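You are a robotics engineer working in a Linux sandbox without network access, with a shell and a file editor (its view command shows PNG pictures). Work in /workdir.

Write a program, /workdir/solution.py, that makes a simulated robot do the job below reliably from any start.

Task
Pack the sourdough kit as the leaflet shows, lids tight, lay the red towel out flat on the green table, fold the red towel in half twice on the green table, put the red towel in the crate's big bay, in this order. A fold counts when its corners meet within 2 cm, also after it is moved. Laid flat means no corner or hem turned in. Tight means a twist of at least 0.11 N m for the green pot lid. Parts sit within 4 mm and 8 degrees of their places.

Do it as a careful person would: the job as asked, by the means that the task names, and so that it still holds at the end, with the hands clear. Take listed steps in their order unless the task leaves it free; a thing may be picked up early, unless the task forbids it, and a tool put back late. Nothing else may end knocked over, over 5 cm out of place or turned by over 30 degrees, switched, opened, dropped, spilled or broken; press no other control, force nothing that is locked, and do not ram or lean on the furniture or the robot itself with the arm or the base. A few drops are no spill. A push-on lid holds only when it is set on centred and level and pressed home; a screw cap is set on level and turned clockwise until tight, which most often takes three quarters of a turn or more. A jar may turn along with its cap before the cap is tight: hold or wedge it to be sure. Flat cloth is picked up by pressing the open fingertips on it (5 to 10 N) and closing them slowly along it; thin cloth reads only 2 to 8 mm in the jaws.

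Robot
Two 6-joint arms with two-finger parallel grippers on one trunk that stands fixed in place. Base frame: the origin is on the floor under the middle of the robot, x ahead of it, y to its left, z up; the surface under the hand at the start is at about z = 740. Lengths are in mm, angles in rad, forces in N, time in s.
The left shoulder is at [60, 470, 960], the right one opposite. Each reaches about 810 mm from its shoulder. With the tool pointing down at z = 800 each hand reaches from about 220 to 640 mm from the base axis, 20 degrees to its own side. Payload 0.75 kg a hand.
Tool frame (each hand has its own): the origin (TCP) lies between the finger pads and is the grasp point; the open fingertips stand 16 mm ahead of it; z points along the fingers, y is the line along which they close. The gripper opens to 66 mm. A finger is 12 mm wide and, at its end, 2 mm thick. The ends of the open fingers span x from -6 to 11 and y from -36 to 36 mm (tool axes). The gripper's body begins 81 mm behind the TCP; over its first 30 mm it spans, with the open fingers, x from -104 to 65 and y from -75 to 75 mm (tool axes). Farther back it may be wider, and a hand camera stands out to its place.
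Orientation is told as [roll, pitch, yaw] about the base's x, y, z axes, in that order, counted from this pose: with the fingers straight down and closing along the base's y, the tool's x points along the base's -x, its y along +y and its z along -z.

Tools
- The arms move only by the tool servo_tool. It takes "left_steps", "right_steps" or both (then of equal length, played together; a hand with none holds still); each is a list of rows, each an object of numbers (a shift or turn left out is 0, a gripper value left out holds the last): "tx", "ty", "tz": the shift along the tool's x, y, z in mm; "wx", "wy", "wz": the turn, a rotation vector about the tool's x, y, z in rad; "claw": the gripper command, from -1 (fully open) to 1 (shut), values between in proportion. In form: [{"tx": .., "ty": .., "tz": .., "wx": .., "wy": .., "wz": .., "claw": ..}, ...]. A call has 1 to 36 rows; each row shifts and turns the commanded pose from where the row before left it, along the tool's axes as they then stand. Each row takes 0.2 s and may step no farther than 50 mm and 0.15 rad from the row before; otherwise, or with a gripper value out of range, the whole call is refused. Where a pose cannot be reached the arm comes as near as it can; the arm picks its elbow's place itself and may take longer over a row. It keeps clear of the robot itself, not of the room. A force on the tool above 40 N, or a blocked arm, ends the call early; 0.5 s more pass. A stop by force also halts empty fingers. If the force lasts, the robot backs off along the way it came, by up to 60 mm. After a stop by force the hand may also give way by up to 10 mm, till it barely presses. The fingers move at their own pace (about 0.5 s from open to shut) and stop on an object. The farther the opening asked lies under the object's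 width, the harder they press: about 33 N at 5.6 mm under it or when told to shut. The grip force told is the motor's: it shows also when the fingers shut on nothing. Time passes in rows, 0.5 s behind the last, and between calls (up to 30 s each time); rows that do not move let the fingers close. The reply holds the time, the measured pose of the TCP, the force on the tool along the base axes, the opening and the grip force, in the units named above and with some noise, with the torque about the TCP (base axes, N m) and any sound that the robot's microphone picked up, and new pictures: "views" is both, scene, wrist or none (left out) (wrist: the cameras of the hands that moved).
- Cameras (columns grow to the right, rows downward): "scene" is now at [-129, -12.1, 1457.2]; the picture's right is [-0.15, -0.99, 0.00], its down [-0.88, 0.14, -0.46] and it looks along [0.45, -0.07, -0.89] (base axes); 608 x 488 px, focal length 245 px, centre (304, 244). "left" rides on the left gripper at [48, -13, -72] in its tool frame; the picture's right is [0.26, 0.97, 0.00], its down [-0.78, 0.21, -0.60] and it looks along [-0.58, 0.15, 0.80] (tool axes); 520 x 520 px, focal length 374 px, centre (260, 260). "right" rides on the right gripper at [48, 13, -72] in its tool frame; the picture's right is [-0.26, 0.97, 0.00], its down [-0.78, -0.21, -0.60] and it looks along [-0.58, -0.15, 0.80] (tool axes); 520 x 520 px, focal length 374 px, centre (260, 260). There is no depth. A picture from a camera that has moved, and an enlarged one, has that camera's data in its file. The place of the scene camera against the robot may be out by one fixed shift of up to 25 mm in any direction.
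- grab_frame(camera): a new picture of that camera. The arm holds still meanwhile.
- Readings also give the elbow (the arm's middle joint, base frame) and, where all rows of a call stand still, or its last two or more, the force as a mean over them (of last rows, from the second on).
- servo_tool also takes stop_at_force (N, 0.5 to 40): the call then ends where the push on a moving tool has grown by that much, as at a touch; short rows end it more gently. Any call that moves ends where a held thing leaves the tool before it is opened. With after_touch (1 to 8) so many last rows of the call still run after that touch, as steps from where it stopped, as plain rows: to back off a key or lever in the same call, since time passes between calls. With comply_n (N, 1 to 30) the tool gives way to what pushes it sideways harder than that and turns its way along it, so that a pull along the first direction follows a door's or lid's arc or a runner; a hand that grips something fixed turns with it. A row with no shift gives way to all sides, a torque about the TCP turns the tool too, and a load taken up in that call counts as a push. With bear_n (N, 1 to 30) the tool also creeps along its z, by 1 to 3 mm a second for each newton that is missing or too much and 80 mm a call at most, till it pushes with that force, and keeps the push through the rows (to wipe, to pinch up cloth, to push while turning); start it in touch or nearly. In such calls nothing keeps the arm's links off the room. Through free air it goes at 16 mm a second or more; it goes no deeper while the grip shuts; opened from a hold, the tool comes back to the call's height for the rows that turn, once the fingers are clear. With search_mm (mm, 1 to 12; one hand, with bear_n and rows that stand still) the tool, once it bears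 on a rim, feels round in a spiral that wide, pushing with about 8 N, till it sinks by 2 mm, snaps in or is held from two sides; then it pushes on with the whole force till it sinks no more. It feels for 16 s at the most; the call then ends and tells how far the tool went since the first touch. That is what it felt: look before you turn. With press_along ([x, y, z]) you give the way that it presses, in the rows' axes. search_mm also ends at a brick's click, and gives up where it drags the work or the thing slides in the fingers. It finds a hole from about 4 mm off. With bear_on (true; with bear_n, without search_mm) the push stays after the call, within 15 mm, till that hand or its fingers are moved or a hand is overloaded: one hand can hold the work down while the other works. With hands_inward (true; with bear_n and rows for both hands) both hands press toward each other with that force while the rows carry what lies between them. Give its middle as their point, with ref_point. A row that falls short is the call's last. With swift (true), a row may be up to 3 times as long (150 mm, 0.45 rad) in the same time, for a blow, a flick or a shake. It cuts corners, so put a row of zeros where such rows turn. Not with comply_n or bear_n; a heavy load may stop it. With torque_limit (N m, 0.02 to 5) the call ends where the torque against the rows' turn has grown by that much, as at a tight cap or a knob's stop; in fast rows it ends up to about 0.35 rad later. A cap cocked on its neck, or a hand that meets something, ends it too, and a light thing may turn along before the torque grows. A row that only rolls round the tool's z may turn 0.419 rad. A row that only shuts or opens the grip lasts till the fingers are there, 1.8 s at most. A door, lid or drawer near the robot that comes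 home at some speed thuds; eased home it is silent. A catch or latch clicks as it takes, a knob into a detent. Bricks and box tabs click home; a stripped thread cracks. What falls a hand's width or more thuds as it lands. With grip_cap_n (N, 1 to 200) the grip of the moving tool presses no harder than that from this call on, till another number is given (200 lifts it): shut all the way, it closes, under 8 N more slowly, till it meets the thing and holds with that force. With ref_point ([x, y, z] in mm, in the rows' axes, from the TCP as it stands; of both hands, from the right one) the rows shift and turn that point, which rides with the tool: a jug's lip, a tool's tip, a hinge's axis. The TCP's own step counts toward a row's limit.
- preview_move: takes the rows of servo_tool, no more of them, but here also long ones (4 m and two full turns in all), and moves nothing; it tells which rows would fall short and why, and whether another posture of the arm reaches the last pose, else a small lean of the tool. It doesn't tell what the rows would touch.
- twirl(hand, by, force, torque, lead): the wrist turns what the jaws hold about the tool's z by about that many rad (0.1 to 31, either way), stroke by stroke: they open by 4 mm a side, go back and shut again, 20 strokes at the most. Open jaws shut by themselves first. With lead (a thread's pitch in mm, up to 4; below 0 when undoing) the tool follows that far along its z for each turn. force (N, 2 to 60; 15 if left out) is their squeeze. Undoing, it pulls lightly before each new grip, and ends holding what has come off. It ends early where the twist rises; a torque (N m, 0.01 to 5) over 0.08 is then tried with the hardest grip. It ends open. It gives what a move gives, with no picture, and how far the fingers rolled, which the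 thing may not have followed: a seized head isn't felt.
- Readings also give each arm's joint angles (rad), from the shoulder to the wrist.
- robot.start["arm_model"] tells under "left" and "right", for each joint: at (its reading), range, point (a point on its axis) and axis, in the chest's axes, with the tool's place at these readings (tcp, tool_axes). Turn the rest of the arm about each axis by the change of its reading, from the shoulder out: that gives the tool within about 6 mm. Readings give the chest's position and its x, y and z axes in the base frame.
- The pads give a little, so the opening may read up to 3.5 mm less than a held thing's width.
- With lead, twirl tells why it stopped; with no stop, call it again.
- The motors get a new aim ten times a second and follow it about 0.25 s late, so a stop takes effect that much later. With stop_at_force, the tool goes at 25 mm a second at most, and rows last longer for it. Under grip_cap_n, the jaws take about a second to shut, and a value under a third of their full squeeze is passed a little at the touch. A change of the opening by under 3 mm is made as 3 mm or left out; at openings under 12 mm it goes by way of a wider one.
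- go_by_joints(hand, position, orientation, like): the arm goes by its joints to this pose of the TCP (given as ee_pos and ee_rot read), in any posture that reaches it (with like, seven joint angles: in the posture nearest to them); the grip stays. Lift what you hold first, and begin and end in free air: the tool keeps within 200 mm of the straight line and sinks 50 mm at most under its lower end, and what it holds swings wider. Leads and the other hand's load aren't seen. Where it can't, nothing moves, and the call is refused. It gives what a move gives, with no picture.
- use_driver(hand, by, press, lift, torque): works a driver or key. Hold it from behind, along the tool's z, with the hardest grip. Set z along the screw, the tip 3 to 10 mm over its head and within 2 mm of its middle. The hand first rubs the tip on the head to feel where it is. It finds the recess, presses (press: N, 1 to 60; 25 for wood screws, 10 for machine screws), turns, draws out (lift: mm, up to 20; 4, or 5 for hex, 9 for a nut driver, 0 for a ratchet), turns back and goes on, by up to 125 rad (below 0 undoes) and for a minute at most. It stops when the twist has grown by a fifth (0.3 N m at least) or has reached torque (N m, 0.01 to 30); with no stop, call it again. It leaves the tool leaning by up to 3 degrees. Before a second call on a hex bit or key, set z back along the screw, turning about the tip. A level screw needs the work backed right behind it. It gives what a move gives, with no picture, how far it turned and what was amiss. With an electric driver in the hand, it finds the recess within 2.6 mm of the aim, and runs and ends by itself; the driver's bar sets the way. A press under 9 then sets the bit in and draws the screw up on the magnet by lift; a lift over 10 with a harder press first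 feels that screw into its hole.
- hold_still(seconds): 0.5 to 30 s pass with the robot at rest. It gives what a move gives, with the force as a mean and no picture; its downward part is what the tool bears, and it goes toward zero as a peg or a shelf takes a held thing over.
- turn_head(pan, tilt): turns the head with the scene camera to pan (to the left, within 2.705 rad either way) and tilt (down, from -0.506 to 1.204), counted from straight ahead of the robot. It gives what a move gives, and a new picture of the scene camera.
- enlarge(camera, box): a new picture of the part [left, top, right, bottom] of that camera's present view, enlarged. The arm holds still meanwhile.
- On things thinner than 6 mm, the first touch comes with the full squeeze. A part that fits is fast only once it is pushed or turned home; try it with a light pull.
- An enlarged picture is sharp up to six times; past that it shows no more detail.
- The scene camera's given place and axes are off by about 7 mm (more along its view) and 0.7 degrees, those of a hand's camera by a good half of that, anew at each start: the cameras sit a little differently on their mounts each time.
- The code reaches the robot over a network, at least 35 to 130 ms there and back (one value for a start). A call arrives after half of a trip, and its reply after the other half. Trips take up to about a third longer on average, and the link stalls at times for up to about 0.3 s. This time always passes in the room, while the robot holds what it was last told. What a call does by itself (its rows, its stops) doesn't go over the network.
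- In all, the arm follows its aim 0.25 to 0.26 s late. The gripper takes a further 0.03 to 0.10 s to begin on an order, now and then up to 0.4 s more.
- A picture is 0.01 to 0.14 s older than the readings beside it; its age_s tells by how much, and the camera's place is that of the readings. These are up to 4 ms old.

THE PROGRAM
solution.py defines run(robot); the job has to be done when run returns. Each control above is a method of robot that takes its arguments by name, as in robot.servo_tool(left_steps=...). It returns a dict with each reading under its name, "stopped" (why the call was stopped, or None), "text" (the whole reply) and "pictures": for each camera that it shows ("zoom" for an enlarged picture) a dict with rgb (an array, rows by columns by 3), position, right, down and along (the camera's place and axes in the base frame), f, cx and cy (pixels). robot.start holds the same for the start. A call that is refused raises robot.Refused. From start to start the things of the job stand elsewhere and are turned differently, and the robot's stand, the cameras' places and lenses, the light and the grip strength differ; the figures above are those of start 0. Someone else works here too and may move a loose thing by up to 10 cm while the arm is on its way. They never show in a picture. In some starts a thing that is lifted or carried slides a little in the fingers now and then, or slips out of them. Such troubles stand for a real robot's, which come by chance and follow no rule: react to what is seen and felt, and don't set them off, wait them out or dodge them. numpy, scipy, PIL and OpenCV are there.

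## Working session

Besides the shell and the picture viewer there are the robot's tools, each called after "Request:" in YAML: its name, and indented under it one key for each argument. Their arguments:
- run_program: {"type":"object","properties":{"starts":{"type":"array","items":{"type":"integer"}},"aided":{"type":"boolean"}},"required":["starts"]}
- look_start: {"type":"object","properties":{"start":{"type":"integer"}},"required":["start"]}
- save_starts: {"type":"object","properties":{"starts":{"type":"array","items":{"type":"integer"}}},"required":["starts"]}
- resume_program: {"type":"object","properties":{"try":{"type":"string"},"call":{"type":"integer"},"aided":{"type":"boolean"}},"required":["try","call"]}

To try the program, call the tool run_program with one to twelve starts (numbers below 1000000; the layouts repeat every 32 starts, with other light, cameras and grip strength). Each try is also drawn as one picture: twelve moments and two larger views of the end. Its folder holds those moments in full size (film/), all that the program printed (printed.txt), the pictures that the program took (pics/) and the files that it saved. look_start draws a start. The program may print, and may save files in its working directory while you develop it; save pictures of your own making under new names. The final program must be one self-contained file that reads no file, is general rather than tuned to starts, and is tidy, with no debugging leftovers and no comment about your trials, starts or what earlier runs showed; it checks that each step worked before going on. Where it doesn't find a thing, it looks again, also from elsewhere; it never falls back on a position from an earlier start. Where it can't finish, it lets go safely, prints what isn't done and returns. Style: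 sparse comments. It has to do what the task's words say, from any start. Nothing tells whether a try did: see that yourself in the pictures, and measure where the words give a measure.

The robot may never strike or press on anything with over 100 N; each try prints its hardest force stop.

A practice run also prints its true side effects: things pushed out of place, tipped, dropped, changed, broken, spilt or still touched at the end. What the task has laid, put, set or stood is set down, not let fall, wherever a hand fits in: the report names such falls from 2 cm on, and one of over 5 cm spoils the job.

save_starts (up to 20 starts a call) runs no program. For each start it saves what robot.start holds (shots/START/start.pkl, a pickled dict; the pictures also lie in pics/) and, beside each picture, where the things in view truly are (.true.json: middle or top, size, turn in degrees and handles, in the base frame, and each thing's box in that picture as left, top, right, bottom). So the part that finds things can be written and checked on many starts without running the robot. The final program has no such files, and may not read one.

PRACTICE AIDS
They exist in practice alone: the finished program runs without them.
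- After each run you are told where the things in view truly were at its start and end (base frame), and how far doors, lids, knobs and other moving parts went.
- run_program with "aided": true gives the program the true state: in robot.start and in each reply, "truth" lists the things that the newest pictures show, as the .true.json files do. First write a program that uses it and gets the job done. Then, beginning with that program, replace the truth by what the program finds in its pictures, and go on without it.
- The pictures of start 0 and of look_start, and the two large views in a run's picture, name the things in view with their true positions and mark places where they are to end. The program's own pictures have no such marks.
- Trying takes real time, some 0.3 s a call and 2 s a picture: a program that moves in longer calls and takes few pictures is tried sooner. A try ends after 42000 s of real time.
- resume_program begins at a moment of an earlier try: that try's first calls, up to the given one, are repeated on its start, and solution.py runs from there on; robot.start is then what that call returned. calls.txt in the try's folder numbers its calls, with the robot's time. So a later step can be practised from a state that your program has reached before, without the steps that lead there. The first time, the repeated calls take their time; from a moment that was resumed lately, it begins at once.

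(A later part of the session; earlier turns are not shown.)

```bash
cd /workdir; sed -n 288,330p src/75_fold.py; cat src/40_rig.py
```

```text
        return Outline(self.picture(), TABLE + height)

    def pinching(self, arm, grasp, relief):
        """The cost and the tool pose of the best way to make that pinch."""
        others = [cKDTree(limb(other, other.tool)) for other in self.hands.holding if other is not arm]
        options = []
        for half, off in itertools.product((-90, 90), range(-grasp.play, grasp.play + 1, 10)):
            yaw = bearing(grasp.way) + (half + off) * DEG
            for least in (0, 14, 28):
                T = reaching(arm, grasp.point, downward(yaw), least, yaw)
                cost = relief.cost(arm, shifted(T, 6 * Z), hand_points(GAPE), 35) / 3 + abs(off) + (180 - tilt(T) / DEG) / 2
                cramped = any(arm.strain(shifted(T, side * OPEN / 2 * T[:3, 1] - 12 * Z)) > 0.95 for side in (1, -1))
                astride = relief.depths(carry(T, np.linspace(TIP - OPEN / 2 * Y, TIP + OPEN / 2 * Y, 12)))[2] > 10
                if cost < np.inf and not cramped and not astride and all(other.query(limb(arm, T))[0].min() > 20 for other in others):
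                    options.append((cost + 15 * abs(wrap(yaw - arm.radial(grasp.point))), T))
                    break
        return min(options, key=first, default=(np.inf, None))

    def pinch(self, plan):
        """Pinches the towel where plan(outline) says, farther in after each miss."""
        relief = Relief(self.scene, 'towel')
        for gape in (GAPE, GAPE + 8, OPEN):
            poses, ways = {}, {}
            for arm, grasp in plan(self.look()).items():
                point = grasp.point + 0.7 * (gape - GAPE) * grasp.way
                cost, poses[arm] = self.pinching(arm, grasp._replace(point=point), relief)
                if cost == np.inf:
                    raise Trouble('the towel cannot be reached')
                ways[arm] = poses[arm][:3, 1] * np.sign(poses[arm][:3, 1] @ grasp.way)
            self.hands.approach(poses, gape)
            if self.hands.pinch(poses, ways, gape):
                return
            self.hands.let_go(poses)
        raise Trouble('the fingers miss the towel')

    def first_grip(self, outline):
        """The handiest tip."""
        relief = Relief(self.scene, 'towel')
        tips = sorted(outline.tips, key=lambda tip: tip.angle)[:3]
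        tips += [outline.extreme(way)._replace(angle=np.pi, hem=None) for way in (Y, -Y, -X)]
        tips += [outline.extreme(unit(X + Y))._replace(angle=0)] * self.folded
        middle = outline.points.mean(0)
        tips += [Tip((middle + point) / 2 - 35 * X, -X, 2 * np.pi, None) for point in (middle, *outline.middles())]
# ---------------------------------------------------------------- the robot

OPEN = 66.0
TIP = np.array([3.4, 0, 15.7])
PAD = np.array([2.6, 0, 11.7])
FIXED = spread(0, 0, 0, 0, 0, 0)
STIFFNESS = np.array([345, 345, 345, 200, 200, 200]) * 1000.0
ROW_KEYS = ('tx', 'ty', 'tz', 'wx', 'wy', 'wz')


class Arm:
    """One arm. Poses are true ones: the errors of its readings are learnt from its camera."""

    def __init__(self, rig, side):
        self.rig, self.side = rig, side
        self.shoulder = np.array(rig.reply['arm_model'][side]['point'][1]) + np.round(rig.reply['chest position'])
        self.sign = np.sign(self.shoulder[1])
        self.errors = np.zeros(18)  # joint zeros, twist of the base, twist of the tool
        self.doubt = np.diag(np.r_[(DEG * np.array([1, .3, .4, 2.5, 2, 2.5])) ** 2,
                                   np.diag(spread(15, 15, 2, .15, .15, .1)), np.diag(spread(.8, .7, .5, .25, .3, .1))])
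        self.mount = inverse(self.reading) @ camera_pose(rig.reply['pictures'][side])
        self.slack = np.zeros(6)
        self.command = pose(self.compensated(self.angles)[:3, 3], downward(0))
        self.bias = np.zeros(6)
        self.aim = self.load = self.hold = None

    @property
    def reading(self):
        R = Rotation.from_euler('xyz', self.rig.reply[self.side + '_ee_rot']).as_matrix()
        return pose(self.rig.reply[self.side + '_ee_pos'], R @ downward(0))

    @property
    def angles(self):
        return backward(self.shoulder, self.reading)

    @property
    def width(self):
        return self.rig.reply[self.side + '_grip_width']

    @property
    def tool(self):
        return self.true(self.angles, self.errors)

    @property
    def tip(self):
        return carry(self.tool, TIP)

    def frames(self, errors):
        return nudged(pose(self.shoulder), errors[6:12]), nudged(pose(), errors[12:])

    def true(self, q, errors):
        base, tool = self.frames(errors)
        return base @ forward(0 * Z, q + errors[:6])[0] @ tool

    def joints(self, T):
        base, tool = self.frames(self.errors)
        return backward(0 * Z, inverse(base) @ T @ inverse(tool)) - self.errors[:6]

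    def strain(self, T):
        """0 where the arm reaches the pose with ease, 1 at its limits."""
        w = wrist(T) - self.shoulder - self.errors[6:9]
        if norm(w) > REACH:
            return (norm(w) - REACH) / 40 + 1
        q = self.joints(T)
        return max(0, (norm(w) - REACH) / 40 + 1, (220 - norm(w[:2])) / 70, (0.55 - q[4]) / 0.33, (q[4] - 1.9) / 0.25,
                   (abs(q[5]) - 2.5) / 0.45, (abs(q[3]) - 2.4) / 0.5, (q[1] - 1.1) / 0.11)

    def radial(self, point):
        return bearing(point[:2] - self.shoulder[:2])

    def compensated(self, q):
        """The command under which the joints come to rest at q, given their sag and friction."""
        load = weight_moments(q)
        friction = np.array([4.0, 3.6 + 1.15 * abs(load[1]), 7.0, 2.2, 1.8, 5.0])
        return forward(self.shoulder, q + (friction * self.slack - 2.9 * load) / 1000)[0]

    def path(self, goal, speed=210.0, start=None, least=1):
        start = self.tool if start is None else start
        qa, qb = self.joints(start), self.joints(goal)
        a, b = start[:3, 3], goal[:3, 3]
        halfway = self.true((qa + qb) / 2, self.errors)
        turn = norm(gap(start, halfway)[3:]) + norm(gap(halfway, goal)[3:])
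        count = int(np.ceil(max(norm(b - a) / (0.2 * speed), turn / 0.11, np.abs(qb - qa).max() / 0.2, least)))
        strides = np.ones(count) if count < 2 else np.r_[0.5, np.ones(count - 1), 0.6, 0.2]
        return [pose(a + s * (b - a), self.true(qa + s * (qb - qa), self.errors)[:3, :3])
                for s in np.cumsum(strides) / strides.sum()]

    def row(self, command, swift=False):
        step = gap(pose(), inverse(self.command) @ command)
        step /= max(1, max(norm(step[:3]) / 49.5, norm(step[3:]) / 0.149) / (3 if swift else 1))
        self.command = self.command @ nudged(pose(), step)
        return dict(zip(ROW_KEYS, map(float, step)))

    def rows(self, path, swift=False):
        rows, last = [], self.angles
        for T in path:
            q = self.joints(T)
            self.slack = np.clip(self.slack + (q - last) / 0.004, -1, 1)
            rows.append(self.row(nudged(self.compensated(q), self.bias), swift))
            last = q
        return rows

    def resync(self):
        self.command, self.bias = self.reading, np.zeros(6)

    def go(self, *goals, **options):
        return self.rig.go(*[{self: goal} for goal in goals], **options)

    def miss(self, goal, point=TIP):
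        return carry(self.tool, point) - carry(goal, point)

    def nudge(self, by, point=TIP):
        """A small shift of a point of the tool. The wrist, whose joints stick least, makes most of it."""
        centre = wrist(self.command)
        lever = carry(self.command, point) - centre
        turn = 0.7 * np.cross(lever, by * (1, 1, 0)) / (lever @ lever)
        command = pose(centre + by - np.cross(turn, lever), spin(turn) @ self.command[:3, :3]) @ pose(LINKS[4])
        self.act([self.row(command)])

    def lower(self, goal, point=TIP, stride=3.0, push=6.0, gate=np.inf):
        """Sinks to the goal in short steered steps, or till the command is ahead by push; returns the height left.

        Above the height gate only friction holds it up, and just there it sinks slowly unless it is well centred."""
        lag, behind, miss = 0.0, 0.0, self.miss(goal, point)
        while miss[2] > 0.7 and lag <= push and behind < 24:
            slow = gate < miss[2] < gate + 6 and norm(miss[:2]) > 1.0
            down = 1.2 if slow else min(stride, miss[2] + 0.5)
            self.nudge(np.r_[-0.6 * np.clip(miss[:2], -4, 4), -down], point)
            height, miss = miss[2], self.miss(goal, point)
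            short = down - (height - miss[2])
            lag, behind = max(0.85 * lag + short, 0) * (miss[2] < gate), behind + short
            log('     lower', miss, '%.1f %.1f' % (lag, behind))  #DBG
        return miss[2]

    def pressing(self, force, start):
        """The command, past the pose start, under which the joints push straight down."""
        q = self.joints(start)
        return self.true(q - force * forward(0 * Z, q)[1][2] / STIFFNESS, self.errors)

    def press(self, force, start):
        return self.rig.follow({self: self.path(self.pressing(force, start), 80, self.aim)}, touching=True)

    def roll(self, angle, step=0.14, **options):
        """Turns the last joint alone."""
        count = int(np.ceil(abs(angle) / step))
        self.command = self.command @ pose(R=spin(angle * Z))
        return self.act([{'wz': float(angle / count)}] * count, **options)

    def grip(self, opening, steps=1, **options):
        claws = 1 - 2 * np.linspace(self.width, opening, steps + 1)[1:] / OPEN
        return self.act([{'claw': float(np.clip(claw, -1, 1))} for claw in claws], **options)

    def check_load(self):
        if self.load and self.width < max(self.load.girth(self.hold) - 12, 0.8):
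            part, self.load = self.load, None
            part.T = None
            raise Trouble(f'the {part.name} slipped out of the fingers')

    def act(self, rows, **options):
        reply = self.rig.call('servo_tool', **{self.side + '_steps': rows}, **options)
        if 'bear_n' in options or reply['stopped']:
            self.resync()
        return reply

    def picture(self):
        """What the hand's camera sees, placed in the tool frame."""
        shot = self.rig.call('grab_frame', camera=self.side)['pictures'][self.side]
        return View(shot['rgb'], self.mount, shot['f'], (shot['cx'], shot['cy']))

    def find_mount(self, views):
        """Places the camera by the outline of the open fingers, against the brightest of all the backgrounds."""
        view = View(np.max([view.rgb for view in views], 0), self.mount, views[0].f, views[0].centre + 0.5)
        fingers = Fingers(self.width)
        slide(view, fingers, [pose()], np.array(list(itertools.product(range(-12, 13), repeat=3))))
        view.T, fingers.T = inverse(fingers.T) @ view.T, pose()
        align(view, {fingers: FIXED}, (), spread(5, 4, 5, .3, .3, .3), (4, 3, 2, 2), self.mount, any_edge=True)
        log('  mount', self.side, '%.2f' % align(view, {fingers: FIXED}, reaches=(2,), any_edge=True)[0][fingers], tw(gap(self.mount, view.T)))  #DBG
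        self.mount = view.T

    def correct_roll(self, angle):
        """The fingers are rolled by that much more about the tool's x than was thought; the camera is not."""
        self.errors[15] += angle
        self.mount = pose(R=spin(-angle * X)) @ self.mount

    def camera_model(self):
        """The camera's pose, and how it changes with the errors."""
        q = self.angles
        T = self.true(q, self.errors) @ self.mount
        return T, np.array([gap(T, self.true(q, self.errors + 1e-5 * e) @ self.mount) for e in np.eye(18)]).T * 1e5


class Rig:
    """The robot: both arms and the scene camera."""

    def __init__(self, robot):
        self.robot, self.reply = robot, robot.start
        self.left, self.right = Arm(self, 'left'), Arm(self, 'right')
        self.arms = self.left, self.right
        self.head, self.sounds = None, ''

    def call(self, name, **arguments):
        try:
            reply = getattr(self.robot, name)(**arguments)
        except self.robot.Refused as refusal:
            for arm in self.arms:
                arm.resync()
            raise Trouble(f'a call was refused: {refusal}') from None
        record(name, arguments, reply)  #DBG
        self.sounds += str(reply.get('heard', ''))
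        if 'left_ee_pos' in reply:
            self.reply = reply
        return reply

    def play(self, rows, **options):
        """Plays the arms' rows together; tells whether they ran to their end."""
        reply = self.call('servo_tool', **{arm.side + '_steps': rows[arm] for arm in rows}, **options)
        if reply['stopped'] or any('out of reach' in key for key in reply):
            for arm in rows:
                arm.resync()
            return False
        return True

    def follow(self, paths, rest=0, touching=False, **options):
        count = max(map(len, paths.values())) + rest
        for arm, path in paths.items():
            arm.aim = path[-1]
        rows = {arm: arm.rows(path + path[-1:] * (count - len(path)), 'swift' in options) for arm, path in paths.items()}
        if not all(self.play({arm: rows[arm][at:at + 36] for arm in paths}, **options) for at in range(0, count, 36)):
            return False
        if not touching:
            for arm in paths:
                arm.bias = gap(arm.compensated(arm.angles), arm.command)
        return True

    def go(self, *legs, speed=210.0, **options):
        """Moves the arms in step through the legs, each of which gives a pose for every arm that moves."""
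        paths = {arm: [arm.tool] for arm in legs[0]}
        for leg in legs:
            count = max(len(arm.path(goal, speed, paths[arm][-1])) for arm, goal in leg.items())
            for arm, goal in leg.items():
                paths[arm] += arm.path(goal, speed, paths[arm][-1], max(count - 2, 1))
        return self.follow({arm: path[1:] for arm, path in paths.items()}, **options)

    def park(self, arms=None):
        paths = {}
        for arm in arms or self.arms:
            goal = pose([290, arm.sign * 620, 1000], downward(0))
            if norm(gap(arm.tool, goal)[:3]) > 40:
                raised = shifted(arm.tool, max(900 - arm.tool[2, 3], 0) * Z)
                paths[arm] = arm.path(raised) + arm.path(goal, start=raised)
        if paths:
            self.follow(paths)

    def face(self, pan, tilt):
        self.call('turn_head', pan=pan, tilt=tilt)
        self.call('hold_still', seconds=0.5)
        shot = self.call('grab_frame', camera='scene')['pictures']['scene']
        self.head = View(shot['rgb'], camera_pose(shot), shot['f'], (shot['cx'], shot['cy']))

    def overview(self, points, f):
        """An enlarged scene picture of focal length f, tiled so as to cover the points."""
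        size = self.head.size
        pixels = np.clip(self.head.project(points), 0, size)
        tile = size * self.head.f / f
        counts = np.minimum(np.ceil(np.ptp(pixels, axis=0) / tile - 0.02), size // tile).astype(int)
        corner = np.clip((pixels.min(0) + pixels.max(0) - counts * tile) / 2, 0, size - counts * tile)
        shots = [[self.call('enlarge', camera='scene', box=np.r_[corner + tile * (i, j), corner + tile * (i + 1, j + 1)]
                            .tolist())['pictures']['zoom'] for i in range(counts[0])] for j in range(counts[1])]
        shot = shots[0][0]
        return View(np.vstack([np.hstack([shot['rgb'] for shot in row]) for row in shots]),
                    self.head.T, shot['f'], (shot['cx'], shot['cy']))
```

```bash
cd /workdir; cat src/60_kit.py
```

```text
# ---------------------------------------------------------------- packing the kit

CRATE_CORNERS = np.array([[-126, -195, 0], [126, -195, 0], [126, 195, 0], [-126, 195, 0.0]])
CRATE_BASE = CRATE_CORNERS * (0.45, 0.6, 0) - 25 * Y  # what has to stay over the table
LEANS = 0, 10, 20, 27, 34, 40, 46
HOLE_DEPTH = Crate.DECK - Crate.FLOOR
ASIDE = np.array([-0.4, 1, 0])  # the way out of the towel's lane


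def holding(part, lean):
    """The pose of a part in the tool frame when the tool leans that many degrees from its axis."""
    height = max(part.height - 20, 27.5) if part.height > 20 else 7 + lean / 30 if part.is_round else 13
    R = downward(0, lean * DEG)
    return inverse(pose(height * Z - R @ PAD, R))


def holding_blade(lean):
    """The same for the standing scraper, held by one end; below 0 the hand's camera is on top."""
    R = downward(np.pi * (lean < 0), lean * DEG)
    return inverse(pose([-28, 0, 46] - R @ PAD, R))


def holding_flat(lean, end):
    """The same for the scraper lying flat, held by its long edges near one end."""
    R = spin(-np.pi / 2 * X) @ downward(np.pi * (lean * end > 0), lean * DEG)
    return inverse(pose([18 * end, abs(lean) / 8 - 1.8, 30] - R @ TIP, R))


def dragged(C, point, by):
    """Where a crate at C comes to when it is dragged a short way by a point of it."""
    centre = carry(C, -30 * Y)
    lever = np.cross(Z, carry(C, point) - centre) / 160
    shift = np.linalg.solve(np.eye(3) + np.outer(lever, lever), by)
    return pose(centre + shift, spin(lever @ shift / 160 * Z)) @ pose(-centre) @ C


class Packer:
    def __init__(self, rig, scene):
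        self.rig, self.scene = rig, scene

    def seat(self, part):
        return self.scene.crate.T @ part.seat

    def relief(self, part):
        """What is in the way of the hand that moves this part."""
        return Relief(self.scene, part, *[pot for pot, lid in zip(self.scene.pots, self.scene.lids) if lid is part])

    def holds(self, part, source, target):
        if part is self.scene.rest:
            return [holding(part, lean) @ turn for lean in range(-36, 46, 9) for turn in (pose(), HALF_TURN)]
        if part is self.scene.scraper:
            return ([holding_blade(lean) for lean in (43, -38)] if tilt(source) < 1 else
                    [holding_flat(lean, end) for lean in range(-35, 46, 10) for end in (1, -1)])
        if target[2, 3] > TABLE + 4 and tilt(target) < 1:
            return [holding(part, lean) for lean in LEANS[:1 if part is self.scene.lids[0] else 4] if tilt(source) < 1]
        leans = LEANS if tilt(source) < 1 else np.outer((38, 46, 54, 62, 75, 90, 105, 120, 135), (1, -1)).ravel()
        return [holding(part, lean) for lean in leans]

    def transfer(self, relief, arm, part, *places):
        """The cost and the hold of the arm's best way to take the part at the first place and bring it to the last."""
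        best = np.inf, None
        for hold in self.holds(part, places[0], places[-1]):
            cost = 0
            for place, play in zip(places, (22, 10)):
                if cost < best[0]:
                    effort, T = relief.best_pose(arm, part, place, hold, play)
                    cost += effort if T is None or part is self.scene.scraper else effort + 20 * (np.pi - tilt(T))
            best = min(best, (cost, hold), key=first)
        return best

    def free_spots(self, relief, room, count=40):
        """Free places on the table, those first that both arms reach best."""
        free = (relief.heights < TABLE + 1) & self.scene.on_table(GRID, 10)
        space = ndimage.distance_transform_edt(free)[::4, ::4] * CELL
        spots, space = GRID[::4, ::4][space > room], space[space > room]
        beyond = [np.maximum(norm((spots - arm.shoulder)[:, :2], axis=1) - 570, 0) for arm in self.rig.arms]
        spots = spots[np.argsort(beyond[0] + 1.3 * beyond[1] - 2 * np.minimum(space, room + 25))]
        for _ in range(count):
            if len(spots):
                yield standing(spots[0])
                spots = spots[norm(spots - spots[0], axis=1) > 30]

    def waypoints(self, relief, part):
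        """Places on the table from which the part is better off, each with the cost of going on from there."""
        right, fallen = self.rig.right, tilt(part.T) > 1
        for spot in itertools.chain(self.free_spots(relief, part.radius + 14, 25), self.free_spots(relief, part.radius + 4, 25)):
            onward = self.transfer(relief, right, part, spot, self.seat(part))[0]
            distance, now = (norm((T[:3, 3] - right.shoulder)[:2]) for T in (spot, part.T))
            if fallen or norm(spot[:3, 3] - part.foot) > 30 and (onward < np.inf or distance < now - 40):
                yield (onward if onward < np.inf else max(distance - 400, 150)), spot
        for spot in self.free_spots(relief, part.height / 2 + 22, 25 * fallen):
            for arm in self.rig.arms:
                yield 250, part.posed(spot[:3, 3] + part.radius * Z, arm.radial(spot[:3, 3]) - np.pi / 2, True)

    def next_hop(self, part):
        """The arm, the hold and the place (None for its seat) of the part's next move."""
        relief, right = self.relief(part), self.rig.right
        best, tried = (*self.transfer(relief, right, part, part.T, self.seat(part)), right, None), 0
        for onward, spot in self.waypoints(relief, part):
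            if best[0] < 45 + 8 * tried:
                break
            for arm in self.rig.arms:
                effort, hold = self.transfer(relief, arm, part, part.T, spot)
                best = min(best, (35 + effort + onward, hold, arm, spot), key=first)
                tried += hold is not None
        cost, hold, arm, spot = best
        if hold is None:
            raise Trouble(f'no hand can take the {part.name}')
        log('hop', part.name, part.foot, arm.side, 'lean %.0f' % (180 - tilt(hold) / DEG), 'to', spot if spot is None else spot[:3, 3], 'cost %.0f' % cost)  #DBG
        return arm, hold, spot

    def take(self, arm, part, hold):
        """Picks the part up, unless the hand's camera shows it to lie otherwise; tells which."""
        before = part.T
        T = None if hold is None else self.relief(part).best_pose(arm, part, part.T, hold, 22)[1]
        if T is None:
            raise Trouble(f'the {part.name} cannot be reached')
        rise = max(part.top + 14 - carry(T, TIP)[2], 24)
        self.rig.park([other for other in self.rig.arms if other is not arm])
        arm.grip(part.girth(hold) + 22)
        Relief(self.scene).travel({arm: shifted(T, rise * Z)})
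        self.scene.sight(arm, part)
        change = gap(before, settled(before, part.T) if part.is_round else part.T)
        if norm(change[:3]) > 7 or norm(change[3:]) > 0.25:
            return False
        T = nudged(before, change) @ inverse(before) @ T
        truth(part)  #DBG
        arm.go(shifted(T, (rise - 6) * Z), shifted(T, 14 * Z), speed=70)
        if arm.lower(shifted(T, -2 * Z) if part.top - carry(T, TIP)[2] < 5 else T, stride=5, push=8) > 5:
            raise Trouble(f'the fingers do not pass the {part.name}')
        if arm.miss(T)[2] < -2.5:
            arm.go(T, speed=20, rest=1)
        log('taking', part.name, arm.miss(T))  #DBG
        self.clasp(arm, part)
        arm.go(shifted(T, 18 * Z), speed=50)
        arm.check_load()
        return True

    def clasp(self, arm, part):
        hold = inverse(arm.tool) @ part.T
        girth, middle = part.girth(hold), carry(hold, part.height / 2 * Z)
        arm.grip(girth + 9)
        arm.grip(0, 3)
        log('took', part.name, arm.width)  #DBG
        if not max(girth - 6, 1) < arm.width < girth + 3:
            raise Trouble(f'the fingers missed the {part.name}')
        if not part.is_round:
            across = hold[:3, np.abs(hold[1, :3]).argmax()]
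            hold = pose(middle, spin(np.cross(across, np.sign(across[1]) * Y))) @ pose(-middle) @ hold
        arm.load, arm.hold, part.was_held = part, shifted(hold, -middle[1] * Y), True

    def release(self, arm, away=40 * Z):
        if arm.load:
            arm.load.T = arm.tool @ arm.hold
        arm.load = None
        arm.grip(min(arm.width + 11, OPEN), 2)
        arm.go(shifted(arm.tool, away), speed=120)

    def over_spot(self, relief, arm, spot):
        """The cost and the tool pose of having the load just over the spot, even if the fingertips stand out below it."""
        return relief.best_pose(arm, arm.load, shifted(spot, 8 * Z), arm.hold, 8)

    def put_down(self, arm, spot):
        part = arm.load
        relief = Relief(self.scene, part)
        T = self.over_spot(relief, arm, spot)[1]
        if T is None:
            raise Trouble(f'no room to set the {part.name} down')
        relief.travel({arm: shifted(T, 8 * Z)})
        self.scene.sight(arm)
        spot = settled(T @ arm.hold, spot)
        T = spot @ inverse(arm.hold)
        arm.go(shifted(T, 7 * Z), speed=50)
        arm.lower(shifted(T, -2 * Z), arm.hold[:3, 3], stride=4, push=5)
        log('put', part.name, arm.miss(T))  #DBG
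        self.release(arm)
        truth(part)  #DBG
        part.T = spot

    def over_seat(self, arm, height):
        """Brings the held part over its seat and looks at both; returns the tool pose that seats it."""
        part, crate = arm.load, self.scene.crate
        for _ in range(4):
            relief, before = self.relief(part), crate.T
            T = relief.best_pose(arm, part, self.seat(part), arm.hold, 8)[1]
            if T is None:
                raise Trouble(f'the seat of the {part.name} cannot be reached')
            if norm(arm.miss(T)[:2]) < 15:
                arm.go(shifted(arm.tool, (height - arm.miss(T)[2]) * Z), shifted(T, height * Z), speed=70, rest=2)
                arm.check_load()
            else:
                Relief(self.scene, part).travel({arm: shifted(T, height * Z)})
            if self.scene.sight(arm, crate)[crate] < 0.5:
                self.scene.follow_moved_crate()
            elif norm(self.seat(part)[:3, 3] - carry(before, part.seat[:3, 3])) < 8:
                truth(part)  #DBG
                return crate.T @ inverse(before) @ T
        raise Trouble('the crate keeps moving')

    def insert(self, arm):
        """Lowers the held pot, brush or lid into its seat."""
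        part = arm.load
        depth = 11 if part in self.scene.lids else HOLE_DEPTH
        for attempt in range(9):
            T = self.over_seat(arm, depth + 22)
            T = settled(T @ arm.hold, self.seat(part)) @ inverse(arm.hold)
            goal = shifted(T, 1.4 * (attempt % 4 > 0) * heading(2.3 * attempt + 0.6) - 2 * Z)
            arm.go(shifted(goal, (depth + 15) * Z), speed=50)
            left = arm.lower(goal, arm.hold[:3, 3], push=5.5, gate=depth + 3.5) - 2
            log('inserted', part.name, attempt, '%.1f' % left)  #DBG
            seated(self, part)  #DBG
            arm.check_load()
            if left < depth - 4:
                return
        raise Trouble(f'the {part.name} does not go into its seat')

    def push(self, arm, forces):
        """Presses down ever harder till a lid snaps on; tells whether it did."""
        start = arm.aim = arm.tool
        for force in forces:
            if 'snap' in self.rig.sounds or not arm.press(force, start):
                break
            log('  press', force, arm.miss(start), self.rig.reply['right_ft_force'])  #DBG
            if arm.miss(start)[2] < -5:
                break
        arm.press(0, arm.tool)
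        return 'snap' in self.rig.sounds

    def press_lid(self, arm):
        """Presses the lid home, first as it is held, then with the shut fingertips."""
        part = arm.load
        snapped = self.push(arm, (8, 14, 20))
        seated(self, part)  #DBG
        self.release(arm, 32 * Z)
        if not snapped:
            arm.grip(0)
            T = shifted(arm.tool, carry(self.seat(part), part.height * Z) - carry(arm.tool, TIP))
            arm.go(shifted(T, 12 * Z), speed=50)
            arm.lower(T, push=4)
            snapped = self.push(arm, (14, 20, 25, 30, 34))
            seated(self, part)  #DBG
            arm.go(shifted(T, 40 * Z), speed=120)
        if not snapped:
            raise Trouble(f'the {part.name} does not snap on')

    def regrip_lid(self, arm, part):
        """Takes the lid on its pot anew, with the hand upright and turned back."""
        arm.grip(OPEN)
        arm.go(shifted(arm.tool, 20 * Z), speed=80)
        arm.roll(-2.6 - arm.angles[5], 0.35)
        R = downward(bearing(-arm.tool[:3, 0]))
        T = pose(self.seat(part)[:3, 3] + 9 * Z - R @ (1, 0, PAD[2]), R)
        arm.go(shifted(T, 14 * Z), speed=60)
        arm.lower(T, stride=4, push=12)
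        log('  regrasp', arm.miss(T))  #DBG
        arm.grip(0, 3)

    def screw_lid(self, arm):
        """Turns the lid on, bearing down so that the pot turns along only once the lid is tight."""
        part, twists, tight = arm.load, [], False
        for force in (12, 15, 18, 21, 24):
            if twists or tilt(arm.tool) < 176 * DEG or arm.angles[5] > 2:
                self.regrip_lid(arm, part)
            start = arm.aim = arm.tool
            arm.press(force, start)
            while arm.angles[5] < 2.3 and not tight:
                twists.append(abs(arm.roll(0.42)['right_ft_torque'][2]))
                log('  turn %.2f' % arm.angles[5], arm.miss(start, 0 * Z), twists[-1], arm.width, [(t['yaw'], t['foot_top_z'][0], t['tilt']) for t in map(DBG['truth'].get, ('green pot lid', 'starter pot')) if t])  #DBG
                tight = len(twists) > 12 and min(twists[-3:]) > np.percentile(twists, 35) + 0.14
            arm.aim = arm.tool
            arm.press(0, arm.tool)
            if tight:
                break
        self.release(arm)
        if not tight:
            raise Trouble(f'the {part.name} does not come tight')

    def blade_hold(self):
        """The cost and the hold of the right hand's best way to put the scraper into its slot."""
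        part = self.scene.scraper
        return self.transfer(self.relief(part), self.rig.right, part, self.seat(part))

    def hand_over(self, giver, taker, hold):
        """The hands meet over the middle of the table, and the taker grips the scraper's free end."""
        part, relief = giver.load, self.relief(giver.load)
        hold = max((hold, hold @ HALF_TURN), key=lambda hold: norm(gap(inverse(hold), inverse(giver.hold))[:3]))
        R = Rotation.align_vectors([[0, -arm.sign, -1.1] for arm in (giver, taker)], [giver.hold[2, :3], hold[2, :3]])[0]
        place = pose([390, 0, TABLE], R.as_matrix())
        place[2, 3] += max(relief.depths(carry(place, next(part.corners())))[-1] + 25, 80)
        relief.travel({giver: place @ inverse(giver.hold)})
        self.scene.check_blade(giver)
        T = part.T @ inverse(hold)
        taker.grip(34)
        relief.travel({taker: T @ pose(-70 * Z)})
        giver.check_load()
        taker.go(T @ pose(-25 * Z), speed=70)
        taker.go(T, speed=40, rest=1)
        log('handover', taker.miss(T), giver.strain(giver.tool), taker.strain(T))  #DBG
        part.T = giver.tool @ giver.hold
        self.clasp(taker, part)
        self.release(giver, -70 * giver.tool[:3, 2])
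        self.scene.check_blade(taker)
        self.rig.park([giver])

    def pass_scraper(self):
        """Brings the scraper by way of the left hand into the right; tells whether it lay where it was expected."""
        part, left, right = self.scene.scraper, self.rig.left, self.rig.right
        _, hold, arm = min(((*self.transfer(self.relief(part), arm, part, part.T), arm) for arm in self.rig.arms), key=first)
        if not self.take(arm, part, hold):
            return False
        if arm is right:
            self.hand_over(right, left, holding_blade(43))
        self.hand_over(left, right, self.blade_hold()[1])
        return True

    def slot_in(self, arm):
        """Sets the scraper into the slot at a slant, the corner under the fingers first."""
        part, in_view = arm.load, arm.tool
        for aside in (0, 0, 1, -1, 0, 1.8, -1.8, .5, -.5, 0):
            self.over_seat(arm, HOLE_DEPTH + 30)
            seen = self.scene.check_blade(arm)
            seat = self.seat(part)
            T = (seat if seat[:3, 0] @ part.T[:3, 0] > 0 else seat @ HALF_TURN) @ inverse(arm.hold)
            ahead = unit(T[:3, 2] * (1, 1, 0))
            across = np.cross(ahead, Z)
            point = carry(inverse(T), seat[:3, 3] - 40 * ahead)
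            goal = shifted(slanted(T, point), 3 * ahead + aside * across + (HOLE_DEPTH - 5) * Z)
            arm.go(shifted(goal, 20 * Z), speed=50)
            left = arm.lower(goal, point, gate=9)
            log('corner', aside, '%.1f' % left)  #DBG
            if left < 2 and arm.lower(shifted(slanted(T, point), 1.5 * Z), point) < 3:
                arm.go(shifted(T, 2 * Z), speed=20, touching=True)
                return
            seated(self, part)  #DBG
            if not seen:
                Relief(self.scene, part).travel({arm: in_view})
                self.scene.check_blade(arm)
        raise Trouble('the scraper does not go into its slot')

    def feel_blade(self, arm):
        """Shuts the fingers just over the slot, where they meet the scraper only if it stands askew."""
        part = arm.load
        self.release(arm)
        T = shifted(arm.tool, carry(self.seat(part), (part.height + 7.5) * Z) - arm.tip)
        arm.go(shifted(T, 14 * Z), speed=60)
        arm.lower(T, push=12)
        arm.grip(0, 2)
        askew = arm.width > 1
        log('felt', arm.miss(T), arm.width)  #DBG
        self.release(arm)
        if askew:
            raise Trouble('the scraper stands askew in its slot')

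    def reach_gap(self, C):
        """How far the holes of a crate at C lie outside the right arm's easy reach."""
        holes = norm((carry(C, [(x, y, 0) for x, y, _ in Crate.HOLES]) - self.rig.right.shoulder)[:, :2], axis=1)
        return max(holes[0] - 555, holes.max() - 580, 290 - holes.min(), 0)

    def shortfall(self, C):
        """The same, and how nearly the slot points at the shoulder, which would leave the wrist straight."""
        askew = abs(C[:3, 1] @ heading(self.rig.right.radial(carry(C, Crate.SLOT))))
        return self.reach_gap(C) + 120 * max(0.55 - askew, 0) * (self.scene.scraper not in self.scene.packed)

    def crate_is_handy(self):
        return self.reach_gap(self.scene.crate.T) < 12 and (self.scene.scraper in self.scene.packed or self.blade_hold()[0] < 32)

    def plan_drag(self, shortfall, base):
        """The tool poses of the drag by a wall that best makes up the crate's shortfall and keeps its base on the table."""
        scene, arm = self.scene, self.rig.right
        relief, whole = Relief(scene, scene.crate, *scene.packed), Relief(scene, scene.crate)
        rim = np.vstack([line(a, b, Z, 10)[:, 0] for a, b in zip(CRATE_CORNERS, np.roll(CRATE_CORNERS, 1, 0))])
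        walls = [(x, 192.5, 0) for x in (-85, -40, 0, 40, 85)] + [(x, y, 90) for x in (-123.5, 123.5) for y in (-30, 20, 90, 155)]
        room = max(relief.depths(carry(scene.crate.T, rim) + Z)[1], 0)
        options = []
        for (x, y, yaw), half in itertools.product(walls, (0, 180)):
            grasp = pose((x, y, 26), downward((yaw + half) * DEG)) @ pose(-PAD)
            effort = whole.cost(arm, scene.crate.T @ grasp, hand_points(34))
            for way in map(heading, np.arange(0, 360, 20) * DEG) if effort < np.inf else ():
                C, path = scene.crate.T, [scene.crate.T @ grasp]
                for distance in range(15, 230, 15):
                    C = dragged(C, (x, y, 0), 15 * way)
                    path = path + [C @ grasp]
                    if (not scene.on_table(carry(C, base)).all() or arm.strain(path[-1]) > 0.8
                            or relief.depths(carry(C, rim) + Z)[1] > room):
                        break
                    pushed = way @ unit(carry(C, -30 * Y) - path[-1][:3, 3])
                    options.append((effort / 2 + distance * (1.3 + 0.3 * pushed) + 6 * shortfall(dragged(C, (x, y, 0), -12 * way)), path))
        if not options:
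            raise Trouble('the crate cannot be drawn nearer')
        return min(options, key=first)[1]

    def drag_crate(self, shortfall, base=0.9 * CRATE_CORNERS):
        scene, arm, crate = self.scene, self.rig.right, self.scene.crate
        path, before = self.plan_drag(shortfall, base), crate.T
        log('drag', path[0][:3, 3], tw(gap(path[0], path[-1])), shortfall(crate.T), shortfall(path[-1] @ inverse(path[0]) @ crate.T), 'crate to', (path[-1] @ inverse(path[0]) @ crate.T)[:3, 3])  #DBG
        arm.grip(34)
        Relief(scene).travel({arm: shifted(path[0], 40 * Z)})
        if scene.sight(arm, crate)[crate] < 0.3 or norm(crate.foot - before[:3, 3]) > 10:
            raise Trouble('the crate is no longer where it was')
        path = [crate.T @ inverse(before) @ T for T in path]
        arm.go(shifted(path[0], 12 * Z), speed=70)
        if arm.lower(path[0], stride=5, push=8) > 6:
            raise Trouble('the fingers do not pass the wall of the crate')
        arm.grip(0, 3)
        self.rig.follow({arm: path + [shifted(path[-1], (path[-1] - path[-2])[:3, 3] / 3)]}, touching=True)
        log('drawn', arm.miss(path[-1]), arm.width, self.rig.reply['right_ft_force'])  #DBG
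        arm.go(arm.tool, touching=True)
        arm.grip(20)
        self.release(arm)

    def place_crate(self, places, within):
        """Drags the crate till it stands at one of these places, each given by x, y and yaw."""
        def shortfall(C):
            beyond = max(norm((carry(C, Crate.BAY) - self.rig.right.shoulder)[:2]) - 540, 0)
            return beyond + np.hypot(norm(goals[:, :2] - C[:2, 3], axis=1), 230 * wrap(goals[:, 2] - bearing(C[:3, 0]))).min()

        goals = np.array([place for place in places if self.scene.on_table(carry(standing(place, place[2]), CRATE_BASE), 8).all()])
        for tolerance in range(within, within + 26, 2):
            if shortfall(self.scene.crate.T) < tolerance:
                return
            try:
                self.drag_crate(shortfall, CRATE_BASE)
            except Trouble as trouble:
                log('TROUBLE', trouble)  #DBG
                self.let_go()
            self.scene.survey()
            truth(self.scene.crate)  #DBG
        raise Trouble('the crate does not go where it is needed')

    def push_crate_aside(self):
        """Makes room for the towel, with the bay toward it and within reach."""
        limit = max(self.scene.table.foot[1] - 245, -210)
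        self.place_crate([(x, y - carry(standing((0, 0), yaw), CRATE_CORNERS)[:, 1].max(), yaw)
                          for x in range(455, 560, 15) for y in limit - np.arange(0, 70, 15) for yaw in np.arange(-9, 28, 3) * DEG], 18)

    def move_rest(self, places, is_done):
        rest, arm = self.scene.rest, self.rig.left
        for _ in range(6):
            if rest.T is None or is_done(rest.T):
                return
            try:
                relief = self.relief(rest)
                options = [(*self.transfer(relief, arm, rest, rest.T, place), place) for place in places]
                _, hold, place = min(options, key=lambda option: option[0] - option[2][:3, 3] @ ASIDE)
                if self.take(arm, rest, hold):
                    self.put_down(arm, place)
            except Trouble as trouble:
                log('TROUBLE', trouble)  #DBG
                self.let_go()
            self.scene.survey()
            truth(rest)  #DBG
        raise Trouble('the scraper rest cannot be moved')

    def set_rest_aside(self):
        """Takes the scraper's rest out of the towel's way."""
        near, left, _ = carry(self.scene.table.T, [-350, 600, 0])
        corner = np.array([max(near + 55, 295), min(left - 32, 500), TABLE])
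        places = [standing(corner + (x, -22 * abs(np.sin(yaw)), 0), yaw) for x in (0, 70, 140) for yaw in np.arange(8) * np.pi / 4]
        self.move_rest(places, lambda T: T[:3, 3] @ ASIDE > min(corner @ ASIDE - 30, 240))

    def put_rest_back(self):
        home = self.scene.home
        self.move_rest([home], lambda T: norm(gap(home, T)[:3]) < 15 and norm(gap(home, T)[3:]) < 10 * DEG)

    def fetch(self, part):
        """Gets the part into the right hand, by way of the table where one hand cannot do it."""
        for _ in range(8):
            if part is self.scene.scraper:
                if self.pass_scraper():
                    return
                continue
            arm, hold, spot = self.next_hop(part)
            if self.take(arm, part, hold):
                if spot is None:
                    return
                self.put_down(arm, spot)
        raise Trouble(f'the {part.name} cannot be brought to its seat')

    def advance(self, part):
        arm, lids = self.rig.right, self.scene.lids
        if part is self.scene.scraper:
            self.fetch(part)
            self.slot_in(arm)
            self.feel_blade(arm)
        elif part in lids or norm(part.foot - self.seat(part)[:3, 3]) > 4:
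            self.fetch(part)
            self.rig.sounds = ''
            self.insert(arm)
            finish = self.screw_lid if part is lids[0] else self.press_lid if part in lids else self.release
            finish(arm)
        log('DONE', part.name)  #DBG
        seated(self, part)  #DBG
        self.scene.packed.append(part)
        self.scene.follow_crate()

    def let_go(self):
        """Sets down whatever the hands hold, and lifts them clear."""
        for arm in sorted(self.rig.arms, key=lambda arm: bool(arm.load)):
            if arm.load:
                relief = Relief(self.scene, arm.load)
                spots = list(self.free_spots(relief, arm.load.radius + 14))
                spots += [arm.load.posed(spot[:3, 3] + arm.load.width / 2 * Z, yaw, True) for spot in spots for yaw in range(6)]
                with contextlib.suppress(Trouble, ValueError):
                    self.put_down(arm, min(spots, key=lambda T: self.over_spot(relief, arm, T)[0] + 99 * tilt(T)))
            if arm.load or arm.tool[2, 3] < 860:
                self.release(arm)
            self.rig.park([arm])

    def pack(self):
        scene, drags = self.scene, 0
        for _ in range(len(scene.parts) + 20):
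            part = next((part for part in scene.parts if part not in scene.packed), None)
            if part is None:
                return
            try:
                scene.search()
                if part.T is None:
                    raise Trouble(f'the {part.name} is nowhere to be seen')
                if drags < 5 and not self.crate_is_handy():
                    drags += 1
                    self.drag_crate(self.shortfall)
                else:
                    self.advance(part)
            except Trouble as trouble:
                log('TROUBLE', trouble)  #DBG
                self.let_go()
            scene.survey(part)
            truth(part); truth(scene.crate)  #DBG
        raise Trouble('not packed: ' + ', '.join(part.name for part in scene.parts if part not in scene.packed))
```

```bash
cd /workdir; cat seg.sh; cat pics.sh; bash seg.sh 037_start75 120 200 200 | head -70
```

```text
# seg.sh run_start from to [width]
grep -vE "lower|  find" runs/$1/out.txt | awk -v a=$2 -v b=$3 '$1+0>=a && $1+0<=b' | sed "s/  */ /g; s/\.0\([],]\)/\1/g; s/'//g; s/ {}//" | cut -c1-${4:-200}
# pics.sh run_start from to
ls runs/$1/s[0-9]*.jpg | awk -v a=$2 -v b=$3 -F'/s' '{n=$NF+0; if(n>=a && n<=b) print $0}'
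122 182s felt [ 0.3 -1. -1.5] 0.0
124 186s DONE scraper
124 186s SEAT scraper [0.2 1. 0. ] tilt 0 yaw -1.0 z [745, 805] crate [422, -326] 179.0 F [0.1, -0.3, -4.7]
131 193s TRUE scraper [423, -232, 775] tilt 0 yaw -1.0 est-true [ 0.2 -2.1 0.2] tilt 0.0 yaw 179.4
131 193s TRUE crate [422, -326, 758] tilt 0 yaw 179.0 est-true [ 0.3 -1.1 0.2] tilt 0.0 yaw 179.4
131 193s hop brush [508.3 181.6 740. ] left lean 20 to [348. -72. 740.] cost 50
134 204s sight left [ 0.4 -0.3 -0.2 -0. -0. -0. ] chi 1.6 held 0.00 {brush: 0.8, blue pot: 0.7, table: 0.7}
134 204s TRUE brush [508, 181, 768] tilt 0 yaw 80.0 est-true [ 0.2 0.5 -1.1] tilt 0.0 yaw -0.0
138 209s taking brush [ 0.2 0.2 -0.4]
140 211s took brush 36.0
143 217s hold brush 0.73 [ 1. -0.4 -1.2 0.6 0.1 -0.1] 0.73 0.72
143 217s sight left [ 0.6 -0.8 0.8 -0.1 0.1 -0.1] chi 4.2 held 0.73 {crate: 0.9, scraper: 0.5, table: 0.8}
146 221s put brush [ 1.2 -2.6 1.2]
148 224s TRUE brush [350, -76, 768] tilt 0 yaw 50.0 est-true [-0.4 0.9 0.1] tilt 0.6 yaw -29.9
148 224s hop brush [348. -72. 740.] right lean 0 to None cost 0
152 236s sight right [0. 0.8 0.1 0.1 0. 0. ] chi 1.6 held 0.00 {crate: 0.6, scraper rest: 0.8, brush: 0.8, yellow lid: 0.7, table: 0.4}
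152 236s TRUE brush [350, -76, 768] tilt 0 yaw 50.0 est-true [-0.5 -0.8 -1.1] tilt 0.0 yaw -30.1
156 240s taking brush [-0.5 -1.6 -0.7]
158 243s took brush 36.0
160 248s ! servo_tool {stopped: stopped in row 12 (right hand): the held thing left the tool; the commanded pose is now the measured one}
160 248s TROUBLE the brush slipped out of the fingers
167 251s TRUE crate [422, -326, 758] tilt 0 yaw 179.0 est-true [ 0.5 -0.6 0.2] tilt 0.0 yaw 179.5
190 309s TROUBLE the brush is nowhere to be seen
197 312s TRUE crate [422, -326, 758] tilt 0 yaw 179.0 est-true [ 0.5 -0.6 0.2] tilt 0.0 yaw 179.5
```

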